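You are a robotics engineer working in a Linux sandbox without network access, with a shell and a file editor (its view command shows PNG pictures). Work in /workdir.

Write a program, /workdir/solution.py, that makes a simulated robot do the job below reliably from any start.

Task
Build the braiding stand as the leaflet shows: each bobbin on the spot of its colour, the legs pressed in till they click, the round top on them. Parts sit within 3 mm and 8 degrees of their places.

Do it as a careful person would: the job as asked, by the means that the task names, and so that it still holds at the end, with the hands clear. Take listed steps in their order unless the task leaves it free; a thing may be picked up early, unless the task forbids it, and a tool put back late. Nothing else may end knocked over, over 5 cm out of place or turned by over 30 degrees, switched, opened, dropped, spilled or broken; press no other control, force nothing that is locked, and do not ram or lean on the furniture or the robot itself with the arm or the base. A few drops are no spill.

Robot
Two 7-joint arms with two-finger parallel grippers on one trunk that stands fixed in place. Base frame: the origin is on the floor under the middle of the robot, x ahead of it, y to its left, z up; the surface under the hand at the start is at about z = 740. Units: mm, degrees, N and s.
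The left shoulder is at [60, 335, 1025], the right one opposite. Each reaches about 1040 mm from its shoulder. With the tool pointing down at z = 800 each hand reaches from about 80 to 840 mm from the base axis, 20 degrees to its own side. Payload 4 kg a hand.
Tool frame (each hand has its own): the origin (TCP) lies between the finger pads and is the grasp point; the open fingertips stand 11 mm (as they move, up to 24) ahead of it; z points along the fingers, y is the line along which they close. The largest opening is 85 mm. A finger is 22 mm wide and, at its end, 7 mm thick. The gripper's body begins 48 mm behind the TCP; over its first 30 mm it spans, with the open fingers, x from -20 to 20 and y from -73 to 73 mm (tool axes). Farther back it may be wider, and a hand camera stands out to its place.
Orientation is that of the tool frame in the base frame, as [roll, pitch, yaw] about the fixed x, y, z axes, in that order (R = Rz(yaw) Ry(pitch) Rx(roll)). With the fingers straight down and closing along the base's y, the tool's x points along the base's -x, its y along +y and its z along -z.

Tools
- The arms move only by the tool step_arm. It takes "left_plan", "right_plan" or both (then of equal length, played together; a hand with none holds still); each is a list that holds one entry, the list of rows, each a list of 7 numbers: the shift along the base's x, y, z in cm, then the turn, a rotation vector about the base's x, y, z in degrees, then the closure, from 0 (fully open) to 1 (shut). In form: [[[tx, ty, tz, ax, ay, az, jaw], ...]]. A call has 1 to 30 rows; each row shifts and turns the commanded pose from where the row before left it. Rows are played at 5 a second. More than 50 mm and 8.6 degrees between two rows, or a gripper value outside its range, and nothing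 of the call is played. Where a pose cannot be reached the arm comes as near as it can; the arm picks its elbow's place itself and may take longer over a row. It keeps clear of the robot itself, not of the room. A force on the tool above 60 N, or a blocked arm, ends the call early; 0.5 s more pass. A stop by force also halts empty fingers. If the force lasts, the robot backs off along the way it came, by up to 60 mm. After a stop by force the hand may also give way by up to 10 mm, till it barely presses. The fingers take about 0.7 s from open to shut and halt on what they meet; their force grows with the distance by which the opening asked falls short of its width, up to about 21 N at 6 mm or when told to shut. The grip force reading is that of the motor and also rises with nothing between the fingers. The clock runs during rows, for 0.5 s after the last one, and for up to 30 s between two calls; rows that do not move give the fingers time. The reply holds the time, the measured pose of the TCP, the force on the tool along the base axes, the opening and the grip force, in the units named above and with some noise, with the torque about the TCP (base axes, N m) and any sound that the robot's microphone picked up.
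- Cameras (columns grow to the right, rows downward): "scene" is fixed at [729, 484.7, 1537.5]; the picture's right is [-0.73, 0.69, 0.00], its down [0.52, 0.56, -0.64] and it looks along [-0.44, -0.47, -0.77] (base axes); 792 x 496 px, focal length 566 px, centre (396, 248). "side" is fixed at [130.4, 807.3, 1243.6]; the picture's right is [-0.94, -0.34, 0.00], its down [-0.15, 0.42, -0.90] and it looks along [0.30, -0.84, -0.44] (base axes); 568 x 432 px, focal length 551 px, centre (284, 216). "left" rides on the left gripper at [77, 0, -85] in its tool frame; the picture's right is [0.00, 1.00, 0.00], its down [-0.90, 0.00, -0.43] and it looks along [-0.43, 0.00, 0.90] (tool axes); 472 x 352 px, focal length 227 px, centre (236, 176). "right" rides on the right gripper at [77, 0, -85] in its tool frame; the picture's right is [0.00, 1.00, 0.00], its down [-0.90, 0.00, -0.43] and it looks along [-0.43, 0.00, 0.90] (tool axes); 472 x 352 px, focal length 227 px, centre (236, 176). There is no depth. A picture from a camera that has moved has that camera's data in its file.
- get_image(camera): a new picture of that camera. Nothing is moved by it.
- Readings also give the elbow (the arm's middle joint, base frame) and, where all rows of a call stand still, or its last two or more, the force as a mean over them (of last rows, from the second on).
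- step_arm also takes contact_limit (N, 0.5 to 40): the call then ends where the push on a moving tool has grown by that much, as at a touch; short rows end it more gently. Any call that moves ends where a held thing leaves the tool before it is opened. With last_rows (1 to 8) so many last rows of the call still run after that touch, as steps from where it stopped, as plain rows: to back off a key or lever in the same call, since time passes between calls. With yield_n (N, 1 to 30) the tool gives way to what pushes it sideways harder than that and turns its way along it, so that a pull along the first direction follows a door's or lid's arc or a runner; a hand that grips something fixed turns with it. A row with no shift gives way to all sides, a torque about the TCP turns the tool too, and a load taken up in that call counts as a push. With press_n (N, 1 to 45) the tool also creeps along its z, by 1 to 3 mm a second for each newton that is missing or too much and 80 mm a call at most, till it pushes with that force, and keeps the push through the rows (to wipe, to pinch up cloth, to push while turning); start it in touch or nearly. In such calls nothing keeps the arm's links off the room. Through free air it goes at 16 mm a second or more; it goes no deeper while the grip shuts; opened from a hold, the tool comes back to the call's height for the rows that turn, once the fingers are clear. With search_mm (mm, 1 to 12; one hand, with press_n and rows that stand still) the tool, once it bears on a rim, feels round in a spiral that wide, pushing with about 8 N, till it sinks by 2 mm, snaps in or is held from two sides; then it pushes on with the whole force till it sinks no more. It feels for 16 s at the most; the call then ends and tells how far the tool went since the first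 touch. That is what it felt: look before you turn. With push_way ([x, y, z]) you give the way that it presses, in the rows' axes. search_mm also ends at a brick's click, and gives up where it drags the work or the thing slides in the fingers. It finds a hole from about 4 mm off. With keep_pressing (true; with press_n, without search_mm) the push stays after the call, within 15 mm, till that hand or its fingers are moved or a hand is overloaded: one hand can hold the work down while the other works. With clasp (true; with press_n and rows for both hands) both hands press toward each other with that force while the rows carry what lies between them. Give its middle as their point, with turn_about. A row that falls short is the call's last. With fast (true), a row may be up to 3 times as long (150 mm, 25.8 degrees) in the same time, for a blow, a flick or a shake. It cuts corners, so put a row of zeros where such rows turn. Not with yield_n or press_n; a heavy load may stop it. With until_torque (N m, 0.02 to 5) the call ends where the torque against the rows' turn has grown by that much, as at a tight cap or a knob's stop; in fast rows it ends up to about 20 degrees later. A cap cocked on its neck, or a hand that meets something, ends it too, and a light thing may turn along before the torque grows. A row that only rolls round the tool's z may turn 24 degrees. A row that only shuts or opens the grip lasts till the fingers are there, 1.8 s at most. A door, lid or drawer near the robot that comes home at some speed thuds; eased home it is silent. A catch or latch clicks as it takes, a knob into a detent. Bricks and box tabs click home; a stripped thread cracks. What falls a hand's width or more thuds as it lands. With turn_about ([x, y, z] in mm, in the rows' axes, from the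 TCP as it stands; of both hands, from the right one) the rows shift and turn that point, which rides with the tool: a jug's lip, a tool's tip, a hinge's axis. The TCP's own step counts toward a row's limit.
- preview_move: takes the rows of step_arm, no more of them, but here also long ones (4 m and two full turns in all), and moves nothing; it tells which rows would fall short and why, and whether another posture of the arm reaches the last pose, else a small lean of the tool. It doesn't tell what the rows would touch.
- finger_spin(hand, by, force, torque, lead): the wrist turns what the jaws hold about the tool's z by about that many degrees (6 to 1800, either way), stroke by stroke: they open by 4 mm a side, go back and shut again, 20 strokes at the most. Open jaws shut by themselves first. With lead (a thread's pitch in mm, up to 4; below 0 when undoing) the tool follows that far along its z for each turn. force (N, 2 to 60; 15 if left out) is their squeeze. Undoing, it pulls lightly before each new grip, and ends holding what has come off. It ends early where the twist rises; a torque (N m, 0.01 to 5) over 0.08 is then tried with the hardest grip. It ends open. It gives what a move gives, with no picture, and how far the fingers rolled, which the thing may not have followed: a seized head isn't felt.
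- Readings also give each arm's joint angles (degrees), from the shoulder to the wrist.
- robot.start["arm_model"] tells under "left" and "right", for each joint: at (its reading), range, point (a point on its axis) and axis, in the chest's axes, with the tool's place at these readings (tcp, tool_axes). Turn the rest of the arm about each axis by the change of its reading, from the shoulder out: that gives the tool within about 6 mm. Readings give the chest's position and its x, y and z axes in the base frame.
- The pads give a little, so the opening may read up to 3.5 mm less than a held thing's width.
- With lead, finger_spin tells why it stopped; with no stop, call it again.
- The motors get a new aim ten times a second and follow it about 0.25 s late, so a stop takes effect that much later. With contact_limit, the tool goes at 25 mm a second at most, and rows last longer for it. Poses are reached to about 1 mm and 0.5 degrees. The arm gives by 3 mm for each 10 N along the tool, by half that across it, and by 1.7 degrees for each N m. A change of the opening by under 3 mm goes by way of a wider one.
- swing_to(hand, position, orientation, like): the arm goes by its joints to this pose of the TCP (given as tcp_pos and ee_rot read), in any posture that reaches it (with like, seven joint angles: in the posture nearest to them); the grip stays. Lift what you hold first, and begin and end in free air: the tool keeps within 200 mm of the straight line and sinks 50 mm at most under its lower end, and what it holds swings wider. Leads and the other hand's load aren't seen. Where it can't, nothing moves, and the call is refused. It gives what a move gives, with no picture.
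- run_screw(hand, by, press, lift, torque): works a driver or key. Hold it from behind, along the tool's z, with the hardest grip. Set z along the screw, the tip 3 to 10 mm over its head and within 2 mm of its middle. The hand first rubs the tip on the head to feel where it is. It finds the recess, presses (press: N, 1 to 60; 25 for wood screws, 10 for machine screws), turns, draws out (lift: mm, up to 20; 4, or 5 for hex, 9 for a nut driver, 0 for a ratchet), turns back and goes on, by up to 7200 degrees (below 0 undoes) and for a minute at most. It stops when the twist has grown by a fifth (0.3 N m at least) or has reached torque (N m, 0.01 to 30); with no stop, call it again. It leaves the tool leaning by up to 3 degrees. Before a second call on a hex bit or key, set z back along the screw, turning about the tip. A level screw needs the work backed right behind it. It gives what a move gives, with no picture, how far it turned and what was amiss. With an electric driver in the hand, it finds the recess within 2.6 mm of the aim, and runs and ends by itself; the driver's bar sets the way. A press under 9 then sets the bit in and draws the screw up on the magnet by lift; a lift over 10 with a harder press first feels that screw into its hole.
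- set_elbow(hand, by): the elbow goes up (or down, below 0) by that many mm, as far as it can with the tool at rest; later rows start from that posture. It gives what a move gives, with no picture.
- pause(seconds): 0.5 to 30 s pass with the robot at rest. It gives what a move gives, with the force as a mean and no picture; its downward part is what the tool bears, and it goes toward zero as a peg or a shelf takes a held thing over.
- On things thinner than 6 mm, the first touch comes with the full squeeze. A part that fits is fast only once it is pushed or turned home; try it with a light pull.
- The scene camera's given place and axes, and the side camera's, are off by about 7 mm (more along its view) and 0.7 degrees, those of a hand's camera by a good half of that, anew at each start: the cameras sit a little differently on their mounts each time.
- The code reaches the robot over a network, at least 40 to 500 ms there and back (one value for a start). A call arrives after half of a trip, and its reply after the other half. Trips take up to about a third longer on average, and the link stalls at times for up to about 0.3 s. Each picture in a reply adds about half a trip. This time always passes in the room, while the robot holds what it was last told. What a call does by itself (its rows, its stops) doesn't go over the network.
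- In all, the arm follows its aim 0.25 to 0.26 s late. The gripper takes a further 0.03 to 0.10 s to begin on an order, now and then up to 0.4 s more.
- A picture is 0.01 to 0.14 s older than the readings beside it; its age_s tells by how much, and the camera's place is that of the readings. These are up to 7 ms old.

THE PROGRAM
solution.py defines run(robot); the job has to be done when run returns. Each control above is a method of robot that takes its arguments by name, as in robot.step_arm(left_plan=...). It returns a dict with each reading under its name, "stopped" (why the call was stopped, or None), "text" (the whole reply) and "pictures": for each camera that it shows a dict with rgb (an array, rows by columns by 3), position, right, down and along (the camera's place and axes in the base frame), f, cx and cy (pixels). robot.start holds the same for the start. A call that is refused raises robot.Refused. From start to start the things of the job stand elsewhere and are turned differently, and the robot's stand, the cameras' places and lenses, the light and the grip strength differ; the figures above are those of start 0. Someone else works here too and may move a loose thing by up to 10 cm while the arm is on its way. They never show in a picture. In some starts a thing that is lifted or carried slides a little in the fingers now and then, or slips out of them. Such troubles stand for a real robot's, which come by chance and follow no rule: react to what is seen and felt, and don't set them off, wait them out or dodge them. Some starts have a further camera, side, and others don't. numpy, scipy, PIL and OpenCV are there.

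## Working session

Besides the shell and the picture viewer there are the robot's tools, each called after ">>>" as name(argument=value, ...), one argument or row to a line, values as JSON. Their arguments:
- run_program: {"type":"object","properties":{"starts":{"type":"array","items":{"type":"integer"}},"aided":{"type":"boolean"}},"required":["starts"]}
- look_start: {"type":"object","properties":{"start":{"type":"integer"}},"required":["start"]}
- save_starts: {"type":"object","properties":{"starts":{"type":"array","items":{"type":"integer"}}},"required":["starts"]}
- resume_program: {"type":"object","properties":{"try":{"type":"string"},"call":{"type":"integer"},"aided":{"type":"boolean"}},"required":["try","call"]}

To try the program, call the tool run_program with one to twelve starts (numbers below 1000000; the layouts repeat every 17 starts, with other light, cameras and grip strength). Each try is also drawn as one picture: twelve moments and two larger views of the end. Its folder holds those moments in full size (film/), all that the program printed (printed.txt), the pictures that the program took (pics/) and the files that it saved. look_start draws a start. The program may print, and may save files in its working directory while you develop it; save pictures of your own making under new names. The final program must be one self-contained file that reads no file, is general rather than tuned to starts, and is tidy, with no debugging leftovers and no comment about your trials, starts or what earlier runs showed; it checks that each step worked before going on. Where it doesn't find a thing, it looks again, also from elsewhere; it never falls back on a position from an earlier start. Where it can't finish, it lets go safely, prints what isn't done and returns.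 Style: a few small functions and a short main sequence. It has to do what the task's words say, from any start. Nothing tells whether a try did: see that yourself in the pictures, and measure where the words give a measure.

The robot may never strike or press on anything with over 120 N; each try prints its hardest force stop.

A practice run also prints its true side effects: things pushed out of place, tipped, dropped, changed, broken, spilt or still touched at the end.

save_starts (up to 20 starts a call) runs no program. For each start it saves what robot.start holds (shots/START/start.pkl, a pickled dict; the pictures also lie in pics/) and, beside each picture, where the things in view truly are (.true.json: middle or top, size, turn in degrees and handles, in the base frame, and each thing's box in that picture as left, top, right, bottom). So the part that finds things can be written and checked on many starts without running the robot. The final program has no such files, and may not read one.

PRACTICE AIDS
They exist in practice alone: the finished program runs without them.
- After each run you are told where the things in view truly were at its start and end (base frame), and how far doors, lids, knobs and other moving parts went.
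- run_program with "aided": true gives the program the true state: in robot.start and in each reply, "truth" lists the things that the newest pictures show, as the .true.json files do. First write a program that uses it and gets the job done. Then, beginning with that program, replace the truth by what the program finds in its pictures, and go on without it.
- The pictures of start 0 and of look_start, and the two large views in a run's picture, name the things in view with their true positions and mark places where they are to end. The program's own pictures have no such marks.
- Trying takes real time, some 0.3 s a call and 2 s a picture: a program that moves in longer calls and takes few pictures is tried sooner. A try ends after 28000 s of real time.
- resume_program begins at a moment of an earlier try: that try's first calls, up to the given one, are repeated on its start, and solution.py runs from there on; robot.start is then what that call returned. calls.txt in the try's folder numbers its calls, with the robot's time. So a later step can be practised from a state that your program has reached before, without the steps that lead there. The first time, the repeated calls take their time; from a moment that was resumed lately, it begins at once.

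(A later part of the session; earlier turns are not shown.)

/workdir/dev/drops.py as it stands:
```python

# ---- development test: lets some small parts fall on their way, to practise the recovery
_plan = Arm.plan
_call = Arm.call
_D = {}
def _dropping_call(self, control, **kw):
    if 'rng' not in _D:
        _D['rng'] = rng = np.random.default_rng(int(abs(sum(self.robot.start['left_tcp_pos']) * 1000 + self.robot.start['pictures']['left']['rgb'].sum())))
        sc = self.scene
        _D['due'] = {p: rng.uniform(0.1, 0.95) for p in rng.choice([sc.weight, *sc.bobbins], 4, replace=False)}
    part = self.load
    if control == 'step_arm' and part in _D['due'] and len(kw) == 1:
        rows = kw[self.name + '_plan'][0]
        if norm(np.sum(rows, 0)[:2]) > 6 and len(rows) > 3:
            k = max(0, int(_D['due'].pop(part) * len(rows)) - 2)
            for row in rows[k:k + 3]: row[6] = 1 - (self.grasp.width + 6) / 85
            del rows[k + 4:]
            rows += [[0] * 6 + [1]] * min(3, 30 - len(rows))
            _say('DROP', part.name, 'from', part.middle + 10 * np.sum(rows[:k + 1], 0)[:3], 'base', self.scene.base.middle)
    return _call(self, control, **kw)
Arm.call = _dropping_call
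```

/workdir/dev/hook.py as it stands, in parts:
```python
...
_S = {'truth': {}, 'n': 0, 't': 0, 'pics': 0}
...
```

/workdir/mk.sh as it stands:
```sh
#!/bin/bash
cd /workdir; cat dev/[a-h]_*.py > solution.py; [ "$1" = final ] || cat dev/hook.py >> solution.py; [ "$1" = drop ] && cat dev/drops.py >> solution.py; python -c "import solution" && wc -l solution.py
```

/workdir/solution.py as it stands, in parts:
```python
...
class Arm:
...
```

>>> run_program(
  starts=[136,137,138,139,140,141,142,143,144,145],
  aided=false,
)

```text
start 136: the program ran to its end; ended at 587 s after 384 calls; force stops 0; side effects: none; picture: runs/024_start136/film.png
truly, at the start (base frame, mm): round braiding top middle [455.0, -240.0, 773.0], turned -90.0 degrees; red silk bobbin middle [313.0, -333.0, 771.0], turned -21.0 degrees; blue silk bobbin middle [286.0, 162.0, 771.0], turned -75.0 degrees; yellow silk bobbin middle [297.0, 332.0, 771.0], turned -44.0 degrees; green silk bobbin middle [259.0, -205.0, 771.0], turned -33.0 degrees; brass counterweight middle [257.0, -52.0, 776.0], turned -9.0 degrees; stand leg middle [410.0, 265.0, 860.0], turned -90.0 degrees; stand leg middle [410.0, 205.0, 860.0], turned -90.0 degrees; stand leg middle [480.0, 265.0, 860.0], turned -90.0 degrees; stand leg middle [480.0, 205.0, 860.0], turned -90.0 degrees; braiding stand base middle [410.0, 5.0, 773.0], turned -90.0 degrees; braiding stand board middle [390.0, 5.0, 756.0], turned -90.0 degrees; braiding stand leaflet middle [677.0, 83.0, 873.0], turned -92.0 degrees
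truly, at the end (base frame, mm): round braiding top middle [410.0, 5.0, 961.0], turned -90.0 degrees; red silk bobbin middle [340.0, 5.0, 791.0], turned -67.0 degrees; blue silk bobbin middle [411.0, -65.0, 791.0], turned -120.0 degrees; yellow silk bobbin middle [481.0, 5.0, 791.0], turned -74.0 degrees; green silk bobbin middle [410.0, 75.0, 791.0], turned 27.0 degrees; brass counterweight middle [410.0, 6.0, 788.0], turned 50.0 degrees; stand leg middle [368.0, 47.0, 860.0], turned -120.0 degrees; stand leg middle [368.0, -37.0, 860.0], turned -105.0 degrees; stand leg middle [452.0, 47.0, 860.0], turned -120.0 degrees; stand leg middle [452.0, -37.0, 860.0], turned -105.0 degrees
The braiding stand is built.

start 137: the program ran to its end; ended at 683 s after 441 calls; force stops 0; side effects: none; picture: runs/024_start137/film.png
truly, at the start (base frame, mm): round braiding top middle [555.0, -290.0, 773.0], turned -90.0 degrees; red silk bobbin middle [378.0, -454.0, 758.0], turned -177.0 degrees; blue silk bobbin middle [664.0, 221.0, 759.0], turned 169.0 degrees; yellow silk bobbin middle [371.0, 167.0, 771.0], turned -79.0 degrees; green silk bobbin middle [424.0, -291.0, 771.0], turned -127.0 degrees; brass counterweight middle [508.0, 95.0, 776.0], turned 18.0 degrees; stand leg middle [510.0, 215.0, 860.0], turned -90.0 degrees; stand leg middle [510.0, 155.0, 860.0], turned -90.0 degrees; stand leg middle [580.0, 215.0, 860.0], turned -90.0 degrees; stand leg middle [580.0, 155.0, 860.0], turned -90.0 degrees; braiding stand board middle [490.0, -45.0, 756.0], turned -90.0 degrees; braiding stand base middle [510.0, -45.0, 773.0], turned -90.0 degrees
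truly, at the end (base frame, mm): round braiding top middle [511.0, -45.0, 961.0], turned 0.0 degrees; red silk bobbin middle [441.0, -45.0, 791.0], turned -116.0 degrees; blue silk bobbin middle [511.0, -115.0, 791.0], turned 123.0 degrees; yellow silk bobbin middle [580.0, -45.0, 791.0], turned -108.0 degrees; green silk bobbin middle [510.0, 25.0, 791.0], turned -81.0 degrees; brass counterweight middle [511.0, -45.0, 788.0], turned 3.0 degrees; stand leg middle [469.0, -3.0, 860.0], turned -121.0 degrees; stand leg middle [468.0, -87.0, 860.0], turned -120.0 degrees; stand leg middle [552.0, -3.0, 860.0], turned -105.0 degrees; stand leg middle [552.0, -87.0, 860.0], turned -120.0 degrees
Trying again: the green bobbin slipped out of the fingers.
Trying again: the blue bobbin isn't where it was.
The braiding stand is built.

start 138: the program ran to its end; ended at 762 s after 451 calls; force stops 0; side effects: none; picture: runs/024_start138/film.png
truly, at the start (base frame, mm): round braiding top middle [605.0, -290.0, 773.0], turned -90.0 degrees; red silk bobbin middle [390.0, -187.0, 771.0], turned 6.0 degrees; blue silk bobbin middle [408.0, 309.0, 771.0], turned -180.0 degrees; yellow silk bobbin middle [526.0, 298.0, 771.0], turned 64.0 degrees; green silk bobbin middle [452.0, -289.0, 771.0], turned 165.0 degrees; brass counterweight middle [352.0, -21.0, 754.0], turned -90.0 degrees; stand leg middle [560.0, 215.0, 860.0], turned -90.0 degrees; stand leg middle [560.0, 155.0, 860.0], turned -90.0 degrees; stand leg middle [630.0, 215.0, 860.0], turned -90.0 degrees; stand leg middle [630.0, 155.0, 860.0], turned -90.0 degrees; braiding stand base middle [560.0, -45.0, 773.0], turned -90.0 degrees; braiding stand board middle [540.0,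 -45.0, 756.0], turned -90.0 degrees
truly, at the end (base frame, mm): round braiding top middle [560.0, -45.0, 961.0], turned 0.0 degrees; red silk bobbin middle [490.0, -44.0, 791.0], turned 7.0 degrees; blue silk bobbin middle [560.0, -115.0, 791.0], turned 119.0 degrees; yellow silk bobbin middle [630.0, -45.0, 791.0], turned 4.0 degrees; green silk bobbin middle [560.0, 26.0, 791.0], turned -179.0 degrees; brass counterweight middle [559.0, -45.0, 788.0], turned 131.0 degrees; stand leg middle [518.0, -3.0, 860.0], turned -121.0 degrees; stand leg middle [518.0, -87.0, 860.0], turned -120.0 degrees; stand leg middle [602.0, -3.0, 860.0], turned -105.0 degrees; stand leg middle [602.0, -87.0, 860.0], turned -60.0 degrees
Trying again: the counterweight had to be moved first.
The braiding stand is built.

start 139: the program ran to its end; ended at 962 s after 505 calls; force stops 0; side effects: none; picture: runs/024_start139/film.png
truly, at the start (base frame, mm): round braiding top middle [455.0, -340.0, 773.0], turned -90.0 degrees; red silk bobbin middle [269.0, -501.0, 758.0], turned -178.0 degrees; blue silk bobbin middle [267.0, -116.0, 771.0], turned 97.0 degrees; yellow silk bobbin middle [251.0, 99.0, 771.0], turned -66.0 degrees; green silk bobbin middle [271.0, -36.0, 771.0], turned -17.0 degrees; brass counterweight middle [312.0, -405.0, 776.0], turned -86.0 degrees; stand leg middle [410.0, 165.0, 860.0], turned -90.0 degrees; stand leg middle [410.0, 105.0, 860.0], turned -90.0 degrees; stand leg middle [480.0, 165.0, 860.0], turned -90.0 degrees; stand leg middle [480.0, 105.0, 860.0], turned -90.0 degrees; braiding stand base middle [410.0, -95.0, 773.0], turned -90.0 degrees; braiding stand leaflet middle [698.0, -107.0, 873.0], turned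 -95.0 degrees; braiding stand board middle [390.0, -95.0, 756.0], turned -90.0 degrees
truly, at the end (base frame, mm): round braiding top middle [410.0, -95.0, 961.0], turned 0.0 degrees; red silk bobbin middle [340.0, -94.0, 791.0], turned -155.0 degrees; blue silk bobbin middle [411.0, -165.0, 791.0], turned 126.0 degrees; yellow silk bobbin middle [480.0, -94.0, 791.0], turned -141.0 degrees; green silk bobbin middle [410.0, -25.0, 791.0], turned 27.0 degrees; brass counterweight middle [409.0, -95.0, 788.0], turned -115.0 degrees; stand leg middle [368.0, -53.0, 860.0], turned -105.0 degrees; stand leg middle [368.0, -137.0, 860.0], turned -131.0 degrees; stand leg middle [452.0, -53.0, 860.0], turned -105.0 degrees; stand leg middle [452.0, -137.0, 860.0], turned -120.0 degrees
Trying again: the counterweight slipped out of the fingers.
Trying again: the red bobbin had to be moved first.
Trying again: the red bobbin slipped out of the fingers.
Trying again: the red bobbin had to be moved first.
The braiding stand is built.

start 140: the program ran to its end; ended at 598 s after 379 calls; force stops 0; side effects: none; picture: runs/024_start140/film.png
truly, at the start (base frame, mm): round braiding top middle [455.0, -340.0, 773.0], turned -90.0 degrees; red silk bobbin middle [299.0, -342.0, 771.0], turned 66.0 degrees; blue silk bobbin middle [497.0, 225.0, 771.0], turned -150.0 degrees; yellow silk bobbin middle [280.0, -110.0, 771.0], turned 9.0 degrees; green silk bobbin middle [433.0, -229.0, 771.0], turned -71.0 degrees; brass counterweight middle [259.0, 32.0, 776.0], turned -35.0 degrees; stand leg middle [410.0, 165.0, 860.0], turned -90.0 degrees; stand leg middle [410.0, 105.0, 860.0], turned -90.0 degrees; stand leg middle [480.0,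 165.0, 860.0], turned -90.0 degrees; stand leg middle [480.0, 105.0, 860.0], turned -90.0 degrees; braiding stand leaflet middle [683.0, -179.0, 873.0], turned -92.0 degrees; braiding stand base middle [410.0, -95.0, 773.0], turned -90.0 degrees; braiding stand board middle [390.0, -95.0, 756.0], turned -90.0 degrees
truly, at the end (base frame, mm): round braiding top middle [411.0, -95.0, 961.0], turned -90.0 degrees; red silk bobbin middle [340.0, -95.0, 791.0], turned 6.0 degrees; blue silk bobbin middle [410.0, -166.0, 791.0], turned 167.0 degrees; yellow silk bobbin middle [481.0, -95.0, 791.0], turned 25.0 degrees; green silk bobbin middle [411.0, -26.0, 791.0], turned -57.0 degrees; brass counterweight middle [410.0, -96.0, 788.0], turned 11.0 degrees; stand leg middle [368.0, -53.0, 860.0], turned -120.0 degrees; stand leg middle [368.0, -137.0, 860.0], turned -120.0 degrees; stand leg middle [452.0, -54.0, 860.0], turned -120.0 degrees; stand leg middle [452.0, -138.0, 860.0], turned -106.0 degrees
The braiding stand is built.

start 141: the program ran to its end; ended at 713 s after 396 calls; force stops 0; side effects: none; picture: runs/024_start141/film.png
truly, at the start (base frame, mm): round braiding top middle [505.0, -290.0, 773.0], turned -90.0 degrees; red silk bobbin middle [313.0, -426.0, 759.0], turned 75.0 degrees; blue silk bobbin middle [617.0, 254.0, 763.0], turned 123.0 degrees; yellow silk bobbin middle [341.0, 179.0, 771.0], turned -105.0 degrees; green silk bobbin middle [380.0, -267.0, 771.0], turned -152.0 degrees; brass counterweight middle [313.0, -66.0, 776.0], turned -36.0 degrees; stand leg middle [460.0, 215.0, 860.0], turned -90.0 degrees; stand leg middle [460.0, 155.0, 860.0], turned -90.0 degrees; stand leg middle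 [530.0, 215.0, 860.0], turned -90.0 degrees; stand leg middle [530.0, 155.0, 860.0], turned -90.0 degrees; braiding stand base middle [460.0, -45.0, 773.0], turned -90.0 degrees; braiding stand board middle [440.0, -45.0, 756.0], turned -90.0 degrees
truly, at the end (base frame, mm): round braiding top middle [461.0, -45.0, 961.0], turned -90.0 degrees; red silk bobbin middle [390.0, -45.0, 791.0], turned 179.0 degrees; blue silk bobbin middle [460.0, -115.0, 791.0], turned 80.0 degrees; yellow silk bobbin middle [531.0, -45.0, 791.0], turned -151.0 degrees; green silk bobbin middle [460.0, 24.0, 791.0], turned -122.0 degrees; brass counterweight middle [460.0, -45.0, 788.0], turned 9.0 degrees; stand leg middle [418.0, -3.0, 860.0], turned -120.0 degrees; stand leg middle [418.0, -87.0, 860.0], turned -105.0 degrees; stand leg middle [502.0, -3.0, 860.0], turned -105.0 degrees; stand leg middle [502.0, -87.0, 860.0], turned -105.0 degrees
Trying again: the blue bobbin needs another grasp.
The braiding stand is built.

start 142: the program ran to its end; ended at 628 s after 404 calls; force stops 0; side effects: none; picture: runs/024_start142/film.png
truly, at the start (base frame, mm): round braiding top middle [555.0, -190.0, 773.0], turned -90.0 degrees; red silk bobbin middle [443.0, -238.0, 771.0], turned -19.0 degrees; blue silk bobbin middle [493.0, 402.0, 771.0], turned 22.0 degrees; yellow silk bobbin middle [427.0, 312.0, 771.0], turned -13.0 degrees; green silk bobbin middle [435.0, -323.0, 759.0], turned -9.0 degrees; brass counterweight middle [387.0, -171.0, 776.0], turned -38.0 degrees; stand leg middle [510.0, 315.0, 860.0], turned -90.0 degrees; stand leg middle [510.0, 255.0, 860.0], turned -90.0 degrees; stand leg middle [580.0, 315.0, 860.0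], turned -90.0 degrees; stand leg middle [580.0, 255.0, 860.0], turned -90.0 degrees; braiding stand base middle [510.0, 55.0, 773.0], turned -90.0 degrees; braiding stand board middle [490.0, 55.0, 756.0], turned -90.0 degrees; braiding stand leaflet middle [789.0, 88.0, 873.0], turned -97.0 degrees
truly, at the end (base frame, mm): round braiding top middle [511.0, 55.0, 961.0], turned -180.0 degrees; red silk bobbin middle [441.0, 55.0, 791.0], turned 56.0 degrees; blue silk bobbin middle [511.0, -15.0, 791.0], turned -24.0 degrees; yellow silk bobbin middle [580.0, 55.0, 791.0], turned -28.0 degrees; green silk bobbin middle [510.0, 124.0, 791.0], turned 66.0 degrees; brass counterweight middle [511.0, 55.0, 788.0], turned -8.0 degrees; stand leg middle [468.0, 97.0, 860.0], turned -120.0 degrees; stand leg middle [469.0, 13.0, 860.0], turned -120.0 degrees; stand leg middle [552.0, 97.0, 860.0], turned -120.0 degrees; stand leg middle [553.0, 13.0, 860.0], turned -120.0 degrees
The braiding stand is built.

start 143: the program ran to its end; ended at 673 s after 383 calls; force stops 0; side effects: none; picture: runs/024_start143/film.png
truly, at the start (base frame, mm): round braiding top middle [455.0, -290.0, 773.0], turned -90.0 degrees; red silk bobbin middle [378.0, -399.0, 771.0], turned -78.0 degrees; blue silk bobbin middle [325.0, 281.0, 771.0], turned -26.0 degrees; yellow silk bobbin middle [440.0, 301.0, 771.0], turned -179.0 degrees; green silk bobbin middle [332.0, -185.0, 771.0], turned 36.0 degrees; brass counterweight middle [268.0, -141.0, 776.0], turned -73.0 degrees; stand leg middle [410.0, 215.0, 860.0], turned -90.0 degrees; stand leg middle [410.0, 155.0, 860.0], turned -90.0 degrees; stand leg middle [480.0, 215.0, 860.0], turned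 -90.0 degrees; stand leg middle [480.0, 155.0, 860.0], turned -90.0 degrees; braiding stand base middle [410.0, -45.0, 773.0], turned -90.0 degrees; braiding stand board middle [390.0, -45.0, 756.0], turned -90.0 degrees; braiding stand leaflet middle [683.0, 9.0, 873.0], turned -86.0 degrees
truly, at the end (base frame, mm): round braiding top middle [410.0, -45.0, 961.0], turned -90.0 degrees; red silk bobbin middle [339.0, -46.0, 791.0], turned -18.0 degrees; blue silk bobbin middle [410.0, -116.0, 791.0], turned -72.0 degrees; yellow silk bobbin middle [481.0, -45.0, 791.0], turned 137.0 degrees; green silk bobbin middle [410.0, 24.0, 791.0], turned 36.0 degrees; brass counterweight middle [410.0, -46.0, 788.0], turned -57.0 degrees; stand leg middle [368.0, -3.0, 860.0], turned -105.0 degrees; stand leg middle [368.0, -87.0, 860.0], turned -105.0 degrees; stand leg middle [452.0, -3.0, 860.0], turned -105.0 degrees; stand leg middle [452.0, -87.0, 860.0], turned -120.0 degrees
The braiding stand is built.

start 144: the program ran to its end; ended at 1564 s after 1439 calls; force stops 0; side effects: none; picture: runs/024_start144/film.png
truly, at the start (base frame, mm): round braiding top middle [505.0, -290.0, 773.0], turned -90.0 degrees; red silk bobbin middle [291.0, -108.0, 771.0], turned 162.0 degrees; blue silk bobbin middle [641.0, 280.0, 758.0], turned 88.0 degrees; yellow silk bobbin middle [298.0, 123.0, 771.0], turned -43.0 degrees; green silk bobbin middle [293.0, 56.0, 771.0], turned -6.0 degrees; brass counterweight middle [363.0, 155.0, 776.0], turned -73.0 degrees; stand leg middle [460.0, 215.0, 860.0], turned -90.0 degrees; stand leg middle [460.0, 155.0, 860.0], turned -90.0 degrees; stand leg middle [530.0, 215.0, 860.0], turned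 -90.0 degrees; stand leg middle [530.0, 155.0, 860.0], turned -90.0 degrees; braiding stand base middle [460.0, -45.0, 773.0], turned -90.0 degrees; braiding stand board middle [440.0, -45.0, 756.0], turned -90.0 degrees; braiding stand leaflet middle [740.0, 3.0, 873.0], turned -91.0 degrees
truly, at the end (base frame, mm): round braiding top middle [505.0, -290.0, 773.0], turned -90.0 degrees; red silk bobbin middle [390.0, -44.0, 791.0], turned 162.0 degrees; blue silk bobbin middle [460.0, -114.0, 791.0], turned 117.0 degrees; yellow silk bobbin middle [531.0, -45.0, 791.0], turned -41.0 degrees; green silk bobbin middle [460.0, 25.0, 791.0], turned -22.0 degrees; brass counterweight middle [460.0, -45.0, 788.0], turned -103.0 degrees; stand leg middle [460.0, 215.0, 860.0], turned -90.0 degrees; stand leg middle [460.0, 155.0, 860.0], turned -90.0 degrees; stand leg middle [530.0, 215.0, 860.0], turned -90.0 degrees; stand leg middle [530.0, 155.0, 860.0], turned -90.0 degrees; braiding stand board middle [440.0, -45.0, 756.0], turned -90.0 degrees; braiding stand base middle [460.0, -45.0, 773.0], turned -90.0 degrees
Trying again: the blue bobbin had to be moved first.
Trying again: the hand doesn't get to the blue bobbin.
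Trying again: the blue bobbin had to be moved first.
Trying again: the blue bobbin slipped out of the fingers.
Trying again: the right hand doesn't reach that far.
Trying again: the right hand doesn't reach that far.
Trying again: the right hand doesn't reach that far.
Trying again: the right hand doesn't reach that far.
Giving up: the right hand doesn't reach that far.
Not in place: leg 3, leg 1, leg 2, leg 4, round top.

start 145: the program ran to its end; ended at 640 s after 403 calls; force stops 0; side effects: none; picture: runs/024_start145/film.png
truly, at the start (base frame, mm): round braiding top middle [455.0, -240.0, 773.0], turned -90.0 degrees; red silk bobbin middle [331.0, -193.0, 771.0], turned 36.0 degrees; blue silk bobbin middle [359.0, 253.0, 771.0], turned 17.0 degrees; yellow silk bobbin middle [278.0, 412.0, 758.0], turned -3.0 degrees; green silk bobbin middle [241.0, -197.0, 771.0], turned 16.0 degrees; brass counterweight middle [488.0, -124.0, 776.0], turned -29.0 degrees; stand leg middle [410.0, 265.0, 860.0], turned -90.0 degrees; stand leg middle [410.0, 205.0, 860.0], turned -90.0 degrees; stand leg middle [480.0, 265.0, 860.0], turned -90.0 degrees; stand leg middle [480.0, 205.0, 860.0], turned -90.0 degrees; braiding stand base middle [410.0, 5.0, 773.0], turned -90.0 degrees; braiding stand board middle [390.0, 5.0, 756.0], turned -90.0 degrees; braiding stand leaflet middle [706.0, -2.0, 873.0], turned -88.0 degrees
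truly, at the end (base frame, mm): round braiding top middle [409.0, 5.0, 961.0], turned -90.0 degrees; red silk bobbin middle [340.0, 5.0, 791.0], turned 71.0 degrees; blue silk bobbin middle [410.0, -65.0, 791.0], turned -59.0 degrees; yellow silk bobbin middle [480.0, 6.0, 791.0], turned 116.0 degrees; green silk bobbin middle [409.0, 75.0, 791.0], turned 58.0 degrees; brass counterweight middle [409.0, 5.0, 788.0], turned -13.0 degrees; stand leg middle [368.0, 47.0, 860.0], turned -120.0 degrees; stand leg middle [368.0, -37.0, 860.0], turned -105.0 degrees; stand leg middle [452.0, 47.0, 860.0], turned -119.0 degrees; stand leg middle [452.0, -37.0, 860.0], turned -105.0 degrees
Trying again: the red bobbin isn't where it was.
The braiding stand is built.
```

View /workdir/runs/024_start144/film.png

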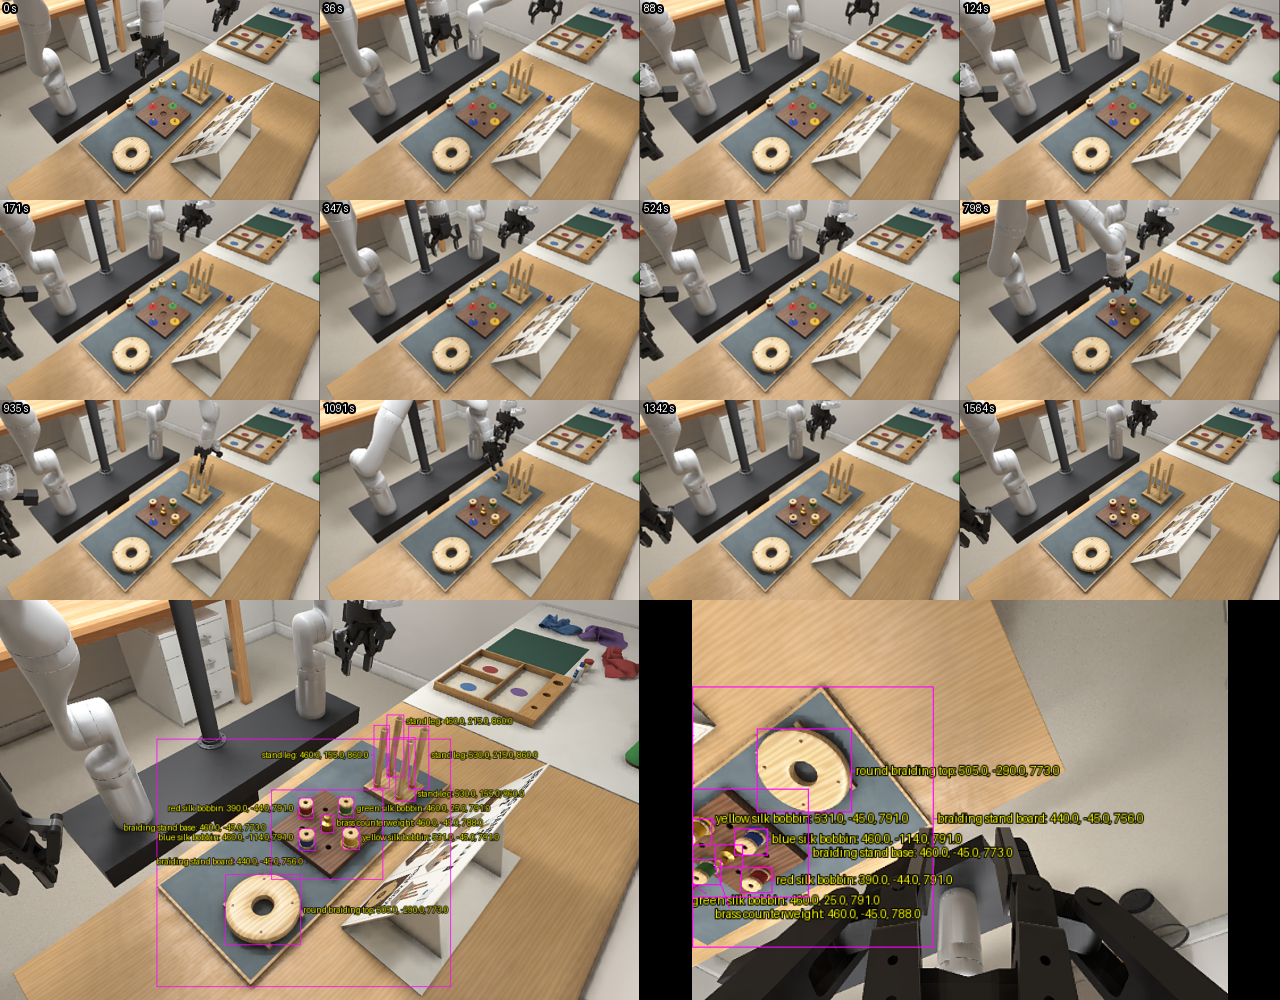

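```bash
cd /workdir && ls runs/024_start144 | head -20 && ls runs/024_start144/pics | tail -20 && wc -l runs/024_start144/calls.txt && sed -n 1,5p runs/024_start144/calls.txt | cut -c1-400
```

```text
calls.txt
film
film.png
pics
printed.txt
solution.py
855_left.json
855_left.png
859_left.json
859_left.png
888_right.json
888_right.png
891_right.json
891_right.png
911_left.json
911_left.png
925_left.json
925_left.png
939_left.json
939_left.png
953_left.json
953_left.png
996_right.json
996_right.png
999_right.json
999_right.png
1438 runs/024_start144/calls.txt
1 1.5 s step_arm
2 3.6 s step_arm
3 4.4 s step_arm
4 5.2 s step_arm
5 6.0 s step_arm
```

```bash
cd /workdir && awk '{k=$4; if (k!=p) {if (p!="") printf "%s x%d [%d @%s]; ", p, n, s, t; n=0; s=$1; t=$2}; n++; p=k} END{print p, n}' runs/024_start144/calls.txt | fold -w 200 | head -60; cat dev/hook.py; cat dev/calls.py
```

```text
step_arm x13 [1 @1.5]; swing_to x1 [14 @13.7]; step_arm x2 [15 @14.8]; get_image x1 [17 @18.1]; step_arm x2 [18 @20.6]; get_image x1 [20 @21.7]; step_arm x2 [21 @24.4]; get_image x1 [23 @25.6]; step_a
rm x2 [24 @26.7]; get_image x1 [26 @29.2]; step_arm x13 [27 @31.1]; swing_to x1 [40 @42.0]; step_arm x2 [41 @44.4]; get_image x1 [43 @45.5]; step_arm x2 [44 @47.8]; get_image x1 [46 @48.9]; step_arm x
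2 [47 @52.8]; get_image x1 [49 @53.9]; step_arm x2 [50 @55.1]; get_image x1 [52 @60.2]; step_arm x15 [53 @61.8]; swing_to x1 [68 @88.0]; step_arm x12 [69 @92.1]; get_image x1 [81 @101.4]; step_arm x12
 [82 @102.3]; get_image x1 [94 @111.5]; step_arm x12 [95 @112.4]; get_image x1 [107 @121.5]; step_arm x12 [108 @122.5]; get_image x1 [120 @131.7]; step_arm x25 [121 @137.1]; get_image x1 [146 @157.3];
 step_arm x12 [147 @158.3]; get_image x1 [159 @167.9]; step_arm x12 [160 @170.4]; get_image x1 [172 @179.8]; step_arm x12 [173 @180.7]; get_image x1 [185 @190.0]; step_arm x12 [186 @220.9]; get_image 
x1 [198 @230.0]; step_arm x12 [199 @230.9]; get_image x1 [211 @240.0]; step_arm x12 [212 @241.0]; get_image x1 [224 @250.5]; step_arm x12 [225 @251.4]; get_image x1 [237 @260.8]; step_arm x15 [238 @29
1.9]; get_image x1 [253 @305.1]; step_arm x2 [254 @307.6]; get_image x1 [256 @308.8]; step_arm x2 [257 @311.4]; get_image x1 [259 @312.5]; step_arm x2 [260 @313.7]; get_image x1 [262 @316.2]; step_arm
 x14 [263 @347.3]; get_image x1 [277 @360.9]; step_arm x12 [278 @361.8]; get_image x1 [290 @371.0]; step_arm x12 [291 @371.9]; get_image x1 [303 @381.2]; step_arm x12 [304 @382.1]; get_image x1 [316 @
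391.5]; step_arm x13 [317 @422.5]; get_image x1 [330 @432.7]; step_arm x13 [331 @433.8]; get_image x1 [344 @443.9]; step_arm x13 [345 @445.0]; get_image x1 [358 @455.0]; step_arm x13 [359 @456.1]; get
_image x1 [372 @466.1]; step_arm x12 [373 @496.9]; get_image x1 [385 @506.0]; step_arm x12 [386 @507.0]; get_image x1 [398 @516.1]; step_arm x12 [399 @517.2]; get_image x1 [411 @526.3]; step_arm x12 [
412 @527.4]; get_image x1 [424 @536.6]; step_arm x15 [425 @538.1]; get_image x1 [440 @553.3]; step_arm x3 [441 @554.4]; get_image x1 [444 @558.4]; step_arm x2 [445 @562.7]; get_image x1 [447 @563.9]; 
step_arm x2 [448 @565.0]; get_image x1 [450 @570.4]; step_arm x13 [451 @573.5]; preview_move x3 [464 @583.6]; step_arm x2 [467 @585.1]; preview_move x3 [469 @589.6]; step_arm x13 [472 @591.2]; preview
_move x4 [485 @601.6]; step_arm x3 [489 @604.4]; get_image x1 [492 @610.5]; step_arm x2 [493 @611.8]; get_image x1 [495 @612.9]; step_arm x3 [496 @614.4]; get_image x1 [499 @618.8]; step_arm x1 [500 @
620.2]; preview_move x3 [501 @620.5]; step_arm x3 [504 @622.3]; get_image x1 [507 @626.2]; step_arm x1 [508 @628.4]; get_image x1 [509 @628.5]; step_arm x3 [510 @630.5]; get_image x1 [513 @633.5]; ste
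p_arm x2 [514 @634.8]; get_image x1 [516 @635.9]; step_arm x2 [517 @641.9]; preview_move x3 [519 @645.9]; step_arm x13 [522 @647.5]; preview_move x2 [535 @657.9]; step_arm x3 [537 @659.9]; get_image x
1 [540 @665.2]; step_arm x2 [541 @666.6]; get_image x1 [543 @667.7]; step_arm x3 [544 @669.4]; get_image x1 [547 @673.7]; step_arm x1 [548 @675.1]; preview_move x1 [549 @675.4]; step_arm x2 [550 @676.
6]; get_image x1 [552 @678.8]; step_arm x1 [553 @681.0]; get_image x1 [554 @681.3]; step_arm x3 [555 @684.1]; get_image x1 [558 @687.0]; step_arm x2 [559 @688.3]; get_image x1 [561 @689.4]; step_arm x
13 [562 @695.6]; preview_move x4 [575 @705.7]; step_arm x2 [579 @707.5]; preview_move x3 [581 @712.0]; step_arm x13 [584 @713.6]; preview_move x4 [597 @723.6]; step_arm x13 [601 @725.9]; preview_move 
x2 [614 @736.1]; step_arm x3 [616 @737.9]; get_image x1 [619 @744.5]; step_arm x2 [620 @745.8]; get_image x1 [622 @746.9]; step_arm x3 [623 @749.1]; get_image x1 [626 @753.4]; step_arm x1 [627 @754.7]
; preview_move x1 [628 @755.0]; step_arm x1 [629 @757.6]; get_image x1 [630 @757.7]; step_arm x1 [631 @759.9]; get_image x1 [632 @760.0]; step_arm x1 [633 @761.4]; get_image x1 [634 @761.5]; step_arm 
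x1 [635 @762.9]; get_image x1 [636 @763.0]; step_arm x3 [637 @765.8]; get_image x1 [640 @768.7]; step_arm x2 [641 @770.0]; get_image x1 [643 @771.1]; step_arm x13 [644 @776.8]; preview_move x4 [657 @7
86.8]; step_arm x13 [661 @788.5]; preview_move x4 [674 @798.7]; step_arm x13 [678 @800.5]; preview_move x4 [691 @810.4]; step_arm x3 [695 @812.4]; get_image x1 [698 @815.6]; step_arm x2 [699 @816.9]; 
get_image x1 [701 @818.0]; step_arm x3 [702 @821.9]; get_image x1 [705 @826.4]; step_arm x1 [706 @827.8]; preview_move x8 [707 @828.1]; step_arm x2 [715 @831.7]; get_image x1 [717 @835.3]; step_arm x1
 [718 @837.4]; get_image x1 [719 @837.5]; step_arm x1 [720 @839.0]; get_image x1 [721 @839.1]; step_arm x1 [722 @840.5]; get_image x1 [723 @840.6]; step_arm x1 [724 @842.1]; get_image x1 [725 @842.2];
 step_arm x3 [726 @844.9]; get_image x1 [729 @847.9]; step_arm x2 [730 @849.0]; get_image x1 [732 @850.3]; step_arm x14 [733 @852.1]; get_image x1 [747 @866.6]; step_arm x12 [748 @867.6]; get_image x1
 [760 @876.9]; step_arm x12 [761 @877.9]; get_image x1 [773 @887.0]; step_arm x12 [774 @888.0]; get_image x1 [786 @897.1]; preview_move x10 [787 @906.5]; step_arm x3 [797 @912.6]; get_image x1 [800 @9
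18.1]; step_arm x3 [801 @919.4]; get_image x1 [804 @922.2]; step_arm x3 [805 @923.8]; get_image x1 [808 @928.2]; step_arm x1 [809 @929.5]; preview_move x1 [810 @929.9]; step_arm x6 [811 @931.1]; previ
ew_move x1 [817 @944.6]; step_arm x13 [818 @945.8]; preview_move x2 [831 @956.1]; step_arm x3 [833 @958.3]; get_image x1 [836 @966.1]; step_arm x2 [837 @967.4]; get_image x1 [839 @968.5]; step_arm x18
 [840 @970.2]; get_image x1 [858 @990.9]; step_arm x13 [859 @992.1]; get_image x1 [872 @1002.3]; step_arm x13 [873 @1003.6]; get_image x1 [886 @1013.9]; step_arm x13 [887 @1015.0]; get_image x1 [900 @
1025.3]; step_arm x13 [901 @1034.5]; preview_move x6 [914 @1044.7]; step_arm x13 [920 @1047.7]; preview_move x6 [933 @1058.5]; step_arm x3 [939 @1061.8]; get_image x1 [942 @1068.6]; step_arm x2 [943 @
1070.1]; get_image x1 [945 @1071.2]; step_arm x3 [946 @1072.9]; get_image x1 [949 @1077.2]; step_arm x1 [950 @1078.6]; preview_move x2 [951 @1078.8]; step_arm x7 [953 @1079.9]; swing_to x1 [960 @1100.
2]; preview_move x1 [961 @1100.5]; step_arm x13 [962 @1101.5]; preview_move x2 [975 @1111.9]; step_arm x3 [977 @1114.0]; get_image x1 [980 @1120.8]; step_arm x2 [981 @1122.2]; get_image x1 [983 @1123.
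5]; step_arm x3 [984 @1125.2]; get_image x1 [987 @1129.5]; step_arm x1 [988 @1130.9]; preview_move x1 [989 @1131.3]; step_arm x19 [990 @1132.6]; get_image x1 [1009 @1156.0]; step_arm x12 [1010 @1156.9
]; get_image x1 [1022 @1166.1]; step_arm x13 [1023 @1167.3]; get_image x1 [1036 @1177.4]; step_arm x12 [1037 @1178.3]; get_image x1 [1049 @1187.7]; step_arm x13 [1050 @1196.1]; preview_move x6 [1063 @
1206.2]; step_arm x13 [1069 @1208.8]; preview_move x2 [1082 @1219.0]; step_arm x3 [1084 @1220.9]; get_image x1 [1087 @1226.8]; step_arm x2 [1088 @1228.1]; get_image x1 [1090 @1229.2]; step_arm x3 [109
1 @1230.8]; get_image x1 [1094 @1235.2]; step_arm x1 [1095 @1236.6]; preview_move x1 [1096 @1236.9]; step_arm x2 [1097 @1238.1]; get_image x1 [1099 @1241.2]; step_arm x1 [1100 @1243.4]; get_image x1 [
1101 @1243.5]; step_arm x3 [1102 @1246.2]; get_image x1 [1105 @1249.2]; step_arm x2 [1106 @1250.5]; get_image x1 [1108 @1251.7]; step_arm x2 [1109 @1256.5]; preview_move x3 [1111 @1260.1]; step_arm x1
3 [1114 @1261.5]; preview_move x3 [1127 @1271.8]; step_arm x13 [1130 @1273.5]; preview_move x3 [1143 @1283.7]; step_arm x13 [1146 @1286.1]; get_image x1 [1159 @1299.9]; step_arm x14 [1160 @1300.8]; pr
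eview_move x3 [1174 @1318.8]; step_arm x13 [1177 @1320.1]; preview_move x3 [1190 @1330.5]; step_arm x13 [1193 @1332.3]; preview_move x3 [1206 @1342.5]; step_arm x13 [1209 @1344.8]; get_image x1 [1222 
@1358.6]; step_arm x14 [1223 @1359.5]; preview_move x3 [1237 @1377.2]; step_arm x13 [1240 @1378.7]; preview_move x3 [1253 @1389.0]; step_arm x13 [1256 @1390.6]; preview_move x3 [1269 @1401.0]; step_ar
m x13 [1272 @1403.0]; get_image x1 [1285 @1416.7]; step_arm x14 [1286 @1417.6]; preview_move x3 [1300 @1435.5]; step_arm x13 [1303 @1437.0]; preview_move x3 [1316 @1447.3]; step_arm x13 [1319 @1448.8]
; preview_move x3 [1332 @1458.9]; step_arm x13 [1335 @1461.2]; get_image x1 [1348 @1475.0]; step_arm x14 [1349 @1475.8]; preview_move x3 [1363 @1493.6]; step_arm x13 [1366 @1495.0]; preview_move x3 [1
379 @1507.7]; step_arm x13 [1382 @1509.5]; preview_move x3 [1395 @1520.4]; step_arm x13 [1398 @1522.7]; get_image x1 [1411 @1536.7]; step_arm 27


# ---- development hook: records every call, traces the steps
import pickle as _pickle, traceback as _tb, time as _time
np.set_printoptions(suppress=True, linewidth=200, precision=1)
_S = {'truth': {}, 'n': 0, 't': 0, 'pics': 0}
_trace = []
_print = print
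def _say(*a): _trace.append(' '.join(map(str, (f"[{_S['n']} {_S['t']:.0f}s p{_S['pics']}]", *a))))
def print(*a): _say('PRINT', *a); _print(*a)
class _Spy:
    def __init__(s, robot):
        s._r, s.start, s.Refused = robot, robot.start, robot.Refused
        s.log = [('start', {}, robot.start)]
    def __getattr__(s, name):
        def call(**kw):
            try: out = getattr(s._r, name)(**kw)
            except s.Refused as e:
                _say('REFUSED', name, e); raise
            s.log.append((name, kw, out)); _S['n'] += 1; _S['t'] = out.get('time_s', _S['t'])
            if name == 'swing_to': _say('SWING', kw['hand'], [o[2].get(kw['hand'] + '_joint angles') for o in s.log if kw['hand'] + '_joint angles' in o[2]][-2:], out['text'][:60].replace(chr(10), ' '))
            if name == 'get_image': _S['pics'] += 1; _S['truth'] = out.get('truth', [])
            else:
                odd = [l for l in out['text'].split('\n') if any(w in l for w in ("heard", "stopped", "short", "out of reach", "felt", "search", "sank"))]
                if odd: _say('   >', ' | '.join(l.split('; the commanded')[0].replace('the force on the tool changed by as much as was asked', 'touch')[:170] for l in odd), {k: v for k, v in kw.items() if 'plan' not in k}, [out.get(k[:-4] + 'wrist_force') for k in kw if 'plan' in k])
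            return out
        return call
def _err(thing):
    if thing.pose is None: return ''
    key = thing.name.split()[0]
    c = apply(thing.pose, thing.shape.middle)
    tt = [t for t in _S['truth'] if key in t['name']]
    tilt = angle(thing.pose[:3, 2], UP)
    if not tt: return f"at {c} tilt {tilt:.1f}"
    t = min(tt, key=lambda t: norm(c - t['centre']))
    return f"at {c} tilt {tilt:.1f}/{t['tilt']} err {c - t['centre']}"
def _inhand(arm):
    c = apply(arm.load.pose, arm.load.shape.middle)
    tt = [t for t in _S['truth'] if arm.load.name.split()[0] in t['name']]
    return f"TRUE {apply(inv(arm.pose), min(tt, key=lambda t: norm(c - t['centre']))['centre'])}" if tt else ''
def _wrap(owner, name, tell):
    f = owner[name] if isinstance(owner, dict) else getattr(owner, name)
    def g(*a, **k):
        t = _time.process_time()
        r = f(*a, **k)
        m = tell(r, *a, **k)
        if m: _say(name, m, f"({_time.process_time() - t:.0f}s)" if _time.process_time() - t > 3 else '')
        return r
    owner.__setitem__(name, g) if isinstance(owner, dict) else setattr(owner, name, g)
_G = globals()
def _at(th, T): return _err(replace(th, pose=T))
_wrap(_G, 'steady', lambda r, a, b, *m: _S.update(pair=(_S['pair'] + ' ' if m == (0.17,) else '') + f"{a[1]:.2f}/{b[1]:.2f}{'!' if r is b else ''}"))
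_wrap(Scene, 'refine', lambda r, *a: _S.update(score=r[1]))
_wrap(Scene, 'find', lambda r, s, th, v: (len(v) > 1) and f"{th.name} {r[1]:.2f} {_at(th, r[0])}")
_wrap(Scene, 'confirm', lambda r, s, th, v: f"{th.name} {r} {_S['score']:.2f} ({_S.get('pair')}) {_err(th)}")
_wrap(Scene, 'review', lambda r, s, v, p: ' '.join(t.name for t in s.things if t.lost))
_wrap(_G, 'tune', lambda r, arm, *a: f'{arm.name} {r}')
_wrap(_G, 'calibrate', lambda r, lens, v, b: f"{np.r_[difference(pose(), lens.mount)]} {[round(float(likeness(BASE, r, [x])[0]), 2) for x in v]} {_at(Thing('base', BASE), r)}")
_wrap(_G, 'check_grip', lambda r, arm, **k: f"{_S['pair']} w {arm.read('gripper_width')} grip {apply(arm.grip, arm.load.shape.middle)} {_inhand(arm)} axis {np.degrees(arm.grip[:2, 2])} {_err(arm.load)} off {apply(inv(arm.scene.place_of(arm.load)), arm.load.pose[:3, 3])}")
_wrap(_G, 'choose_grasp', lambda r, part, *a, **k: f"===== {part.name} " + (f"{r[0].name} w{r[1].width}/{r[1].opening} in part {r[1].pose[:3, 3]} {r[1].pose[:3, 2] * 10} at {r[2][:3, 3]} z {r[2][:3, 2] * 10} posture {np.array(posture(r[0].side, r[2]))}" if r else 'NONE'))
_wrap(_G, 'insert', lambda r, arm: f"{r} short {arm.load.pose[2, 3] - arm.scene.place_of(arm.load)[2, 3]:.1f}" if arm.load else str(r))
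_cases = []
_cg = check_grip
def check_grip(arm, **k):
    prior = arm.grip
    v = _cg(arm, **k)
    _cases.append(dict(n=_S['n'], first=bool(k), name=arm.load.name, side=arm.name, mount=arm.lens.mount, cast=arm.lens.cast, tool=arm.pose, width=arm.read('gripper_width'), prior=prior, grip=arm.grip, base=arm.scene.base.pose, blocks=arm.scene.blocks(arm.load, arm.scene.board, arm.scene.base)))
    return v
_run = run
def run(robot):
    spy = _Spy(robot)
    try:
        _run(spy)
    except Exception:
        print(_tb.format_exc())
    finally:
        open('trace.txt', 'w').write('\n'.join(_trace) + '\n')
        _pickle.dump(spy.log, open('log.pkl', 'wb')); _pickle.dump(_cases, open('cases.pkl', 'wb'))
import pickle,sys,numpy as np
np.set_printoptions(suppress=True,linewidth=200,precision=1)
L=pickle.load(open(f'/workdir/runs/{sys.argv[1]}/log.pkl','rb'))
for i in range(int(sys.argv[2]),min(len(L),int(sys.argv[3])+1)):
    n,kw,o=L[i]
    if n=='step_arm':
        h=[k for k in kw if 'plan' in k][0][:-5]; r=np.array(kw[h+'_plan'][0])
        print(i,h[0],len(r),'d',r[:,:3].sum(0)*10,r[:,3:6].sum(0),'jaw',r[-1,6].round(2),{k:v for k,v in kw.items() if 'plan' not in k},'->',o[h+'_tcp_pos'],'F',o[h+'_wrist_force'],'w',o[h+'_gripper_width'],o[h+'_finger_force'],'t',o['time_s'],(o['stopped'] or '')[:70],[l for l in o['text'].split('\n') if 'heard' in l])
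    elif n=='get_image': print(i,'image',[(t['name'][:9],t['centre'],t['tilt']) for t in o.get('truth',[]) if len(sys.argv)>4 and sys.argv[4] in t['name']])
    else: print(i,n,o['text'][:100])
```

```bash
cd /workdir && ./mk.sh && cat >> solution.py <<'EOF'

_call = Arm.call
def _limited(self, control, **a):
    if _S['n'] > 130: raise SystemError("enough")
    return _call(self, control, **a)
Arm.call = _limited
EOF
```

```text
1406 solution.py
```

>>> run_program(
  starts=[144],
  aided=true,
)

```text
start 144: the program ran to its end; ended at 145 s after 131 calls; force stops 0; side effects: none; picture: runs/025_start144/film.png
truly, at the start (base frame, mm): round braiding top middle [505.0, -290.0, 773.0], turned -90.0 degrees; red silk bobbin middle [291.0, -108.0, 771.0], turned 162.0 degrees; blue silk bobbin middle [641.0, 280.0, 758.0], turned 88.0 degrees; yellow silk bobbin middle [298.0, 123.0, 771.0], turned -43.0 degrees; green silk bobbin middle [293.0, 56.0, 771.0], turned -6.0 degrees; brass counterweight middle [363.0, 155.0, 776.0], turned -73.0 degrees; stand leg middle [460.0, 215.0, 860.0], turned -90.0 degrees; stand leg middle [460.0, 155.0, 860.0], turned -90.0 degrees; stand leg middle [530.0, 215.0, 860.0], turned -90.0 degrees; stand leg middle [530.0, 155.0, 860.0], turned -90.0 degrees; braiding stand base middle [460.0, -45.0, 773.0], turned -90.0 degrees; braiding stand board middle [440.0, -45.0, 756.0], turned -90.0 degrees; braiding stand leaflet middle [740.0, 3.0, 873.0], turned -91.0 degrees
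truly, at the end (base frame, mm): round braiding top middle [505.0, -290.0, 773.0], turned -90.0 degrees; red silk bobbin middle [291.0, -108.0, 771.0], turned 162.0 degrees; blue silk bobbin middle [641.0, 280.0, 758.0], turned 88.0 degrees; yellow silk bobbin middle [298.0, 123.0, 771.0], turned -43.0 degrees; green silk bobbin middle [293.0, 56.0, 771.0], turned -6.0 degrees; brass counterweight middle [363.0, 155.0, 776.0], turned -73.0 degrees; stand leg middle [460.0, 215.0, 860.0], turned -90.0 degrees; stand leg middle [460.0, 155.0, 860.0], turned -90.0 degrees; stand leg middle [530.0, 215.0, 860.0], turned -90.0 degrees; stand leg middle [530.0, 155.0, 860.0], turned -90.0 degrees
Traceback (most recent call last):
  File "solution.py", line 1401, in run
    _run(spy)
    ~~~~^^^^^
  File "solution.py", line 1313, in run
    survey(scene, arms)
    ~~~~~~^^^^^^^^^^^^^
  File "solution.py", line 989, in survey
    taken = {arm: set_up(arm, arms) for arm in arms}
                  ~~~~~~^^^^^^^^^^^
  File "solution.py", line 966, in set_up
    views += circle_round(T[:3, 3], arms, arm)
             ~~~~~~~~~~~~^^^^^^^^^^^^^^^^^^^^^
  File "solution.py", line 941, in circle_round
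    call_on(arm, arms)
    ~~~~~~~^^^^^^^^^^^
  File "solution.py", line 911, in call_on
    each.park()
    ~~~~~~~~~^^
  File "solution.py", line 875, in park
    self.travel_toward(spun(place, roll - posture(self.side, place)[2]))
    ~~~~~~~~~~~~~~~~~~^^^^^^^^^^^^^^^^^^^^^^^^^^^^^^^^^^^^^^^^^^^^^^^^^^
  File "solution.py", line 869, in travel_toward
    self.travel(goal)
    ~~~~~~~~~~~^^^^^^
  File "solution.py", line 865, in travel
    self.play([self.pose, *path[1:]])
    ~~~~~~~~~^^^^^^^^^^^^^^^^^^^^^^^^
  File "solution.py", line 788, in play
    self.reading = self.call("step_arm", **self.plan(played), **options)
                   ~~~~~~~~~^^^^^^^^^^^^^^^^^^^^^^^^^^^^^^^^^^^^^^^^^^^^
  File "solution.py", line 1410, in _limited
    if _S['n'] > 130: raise SystemError("enough")
                      ^^^^^^^^^^^^^^^^^^^^^^^^^^^
SystemError: enough
```

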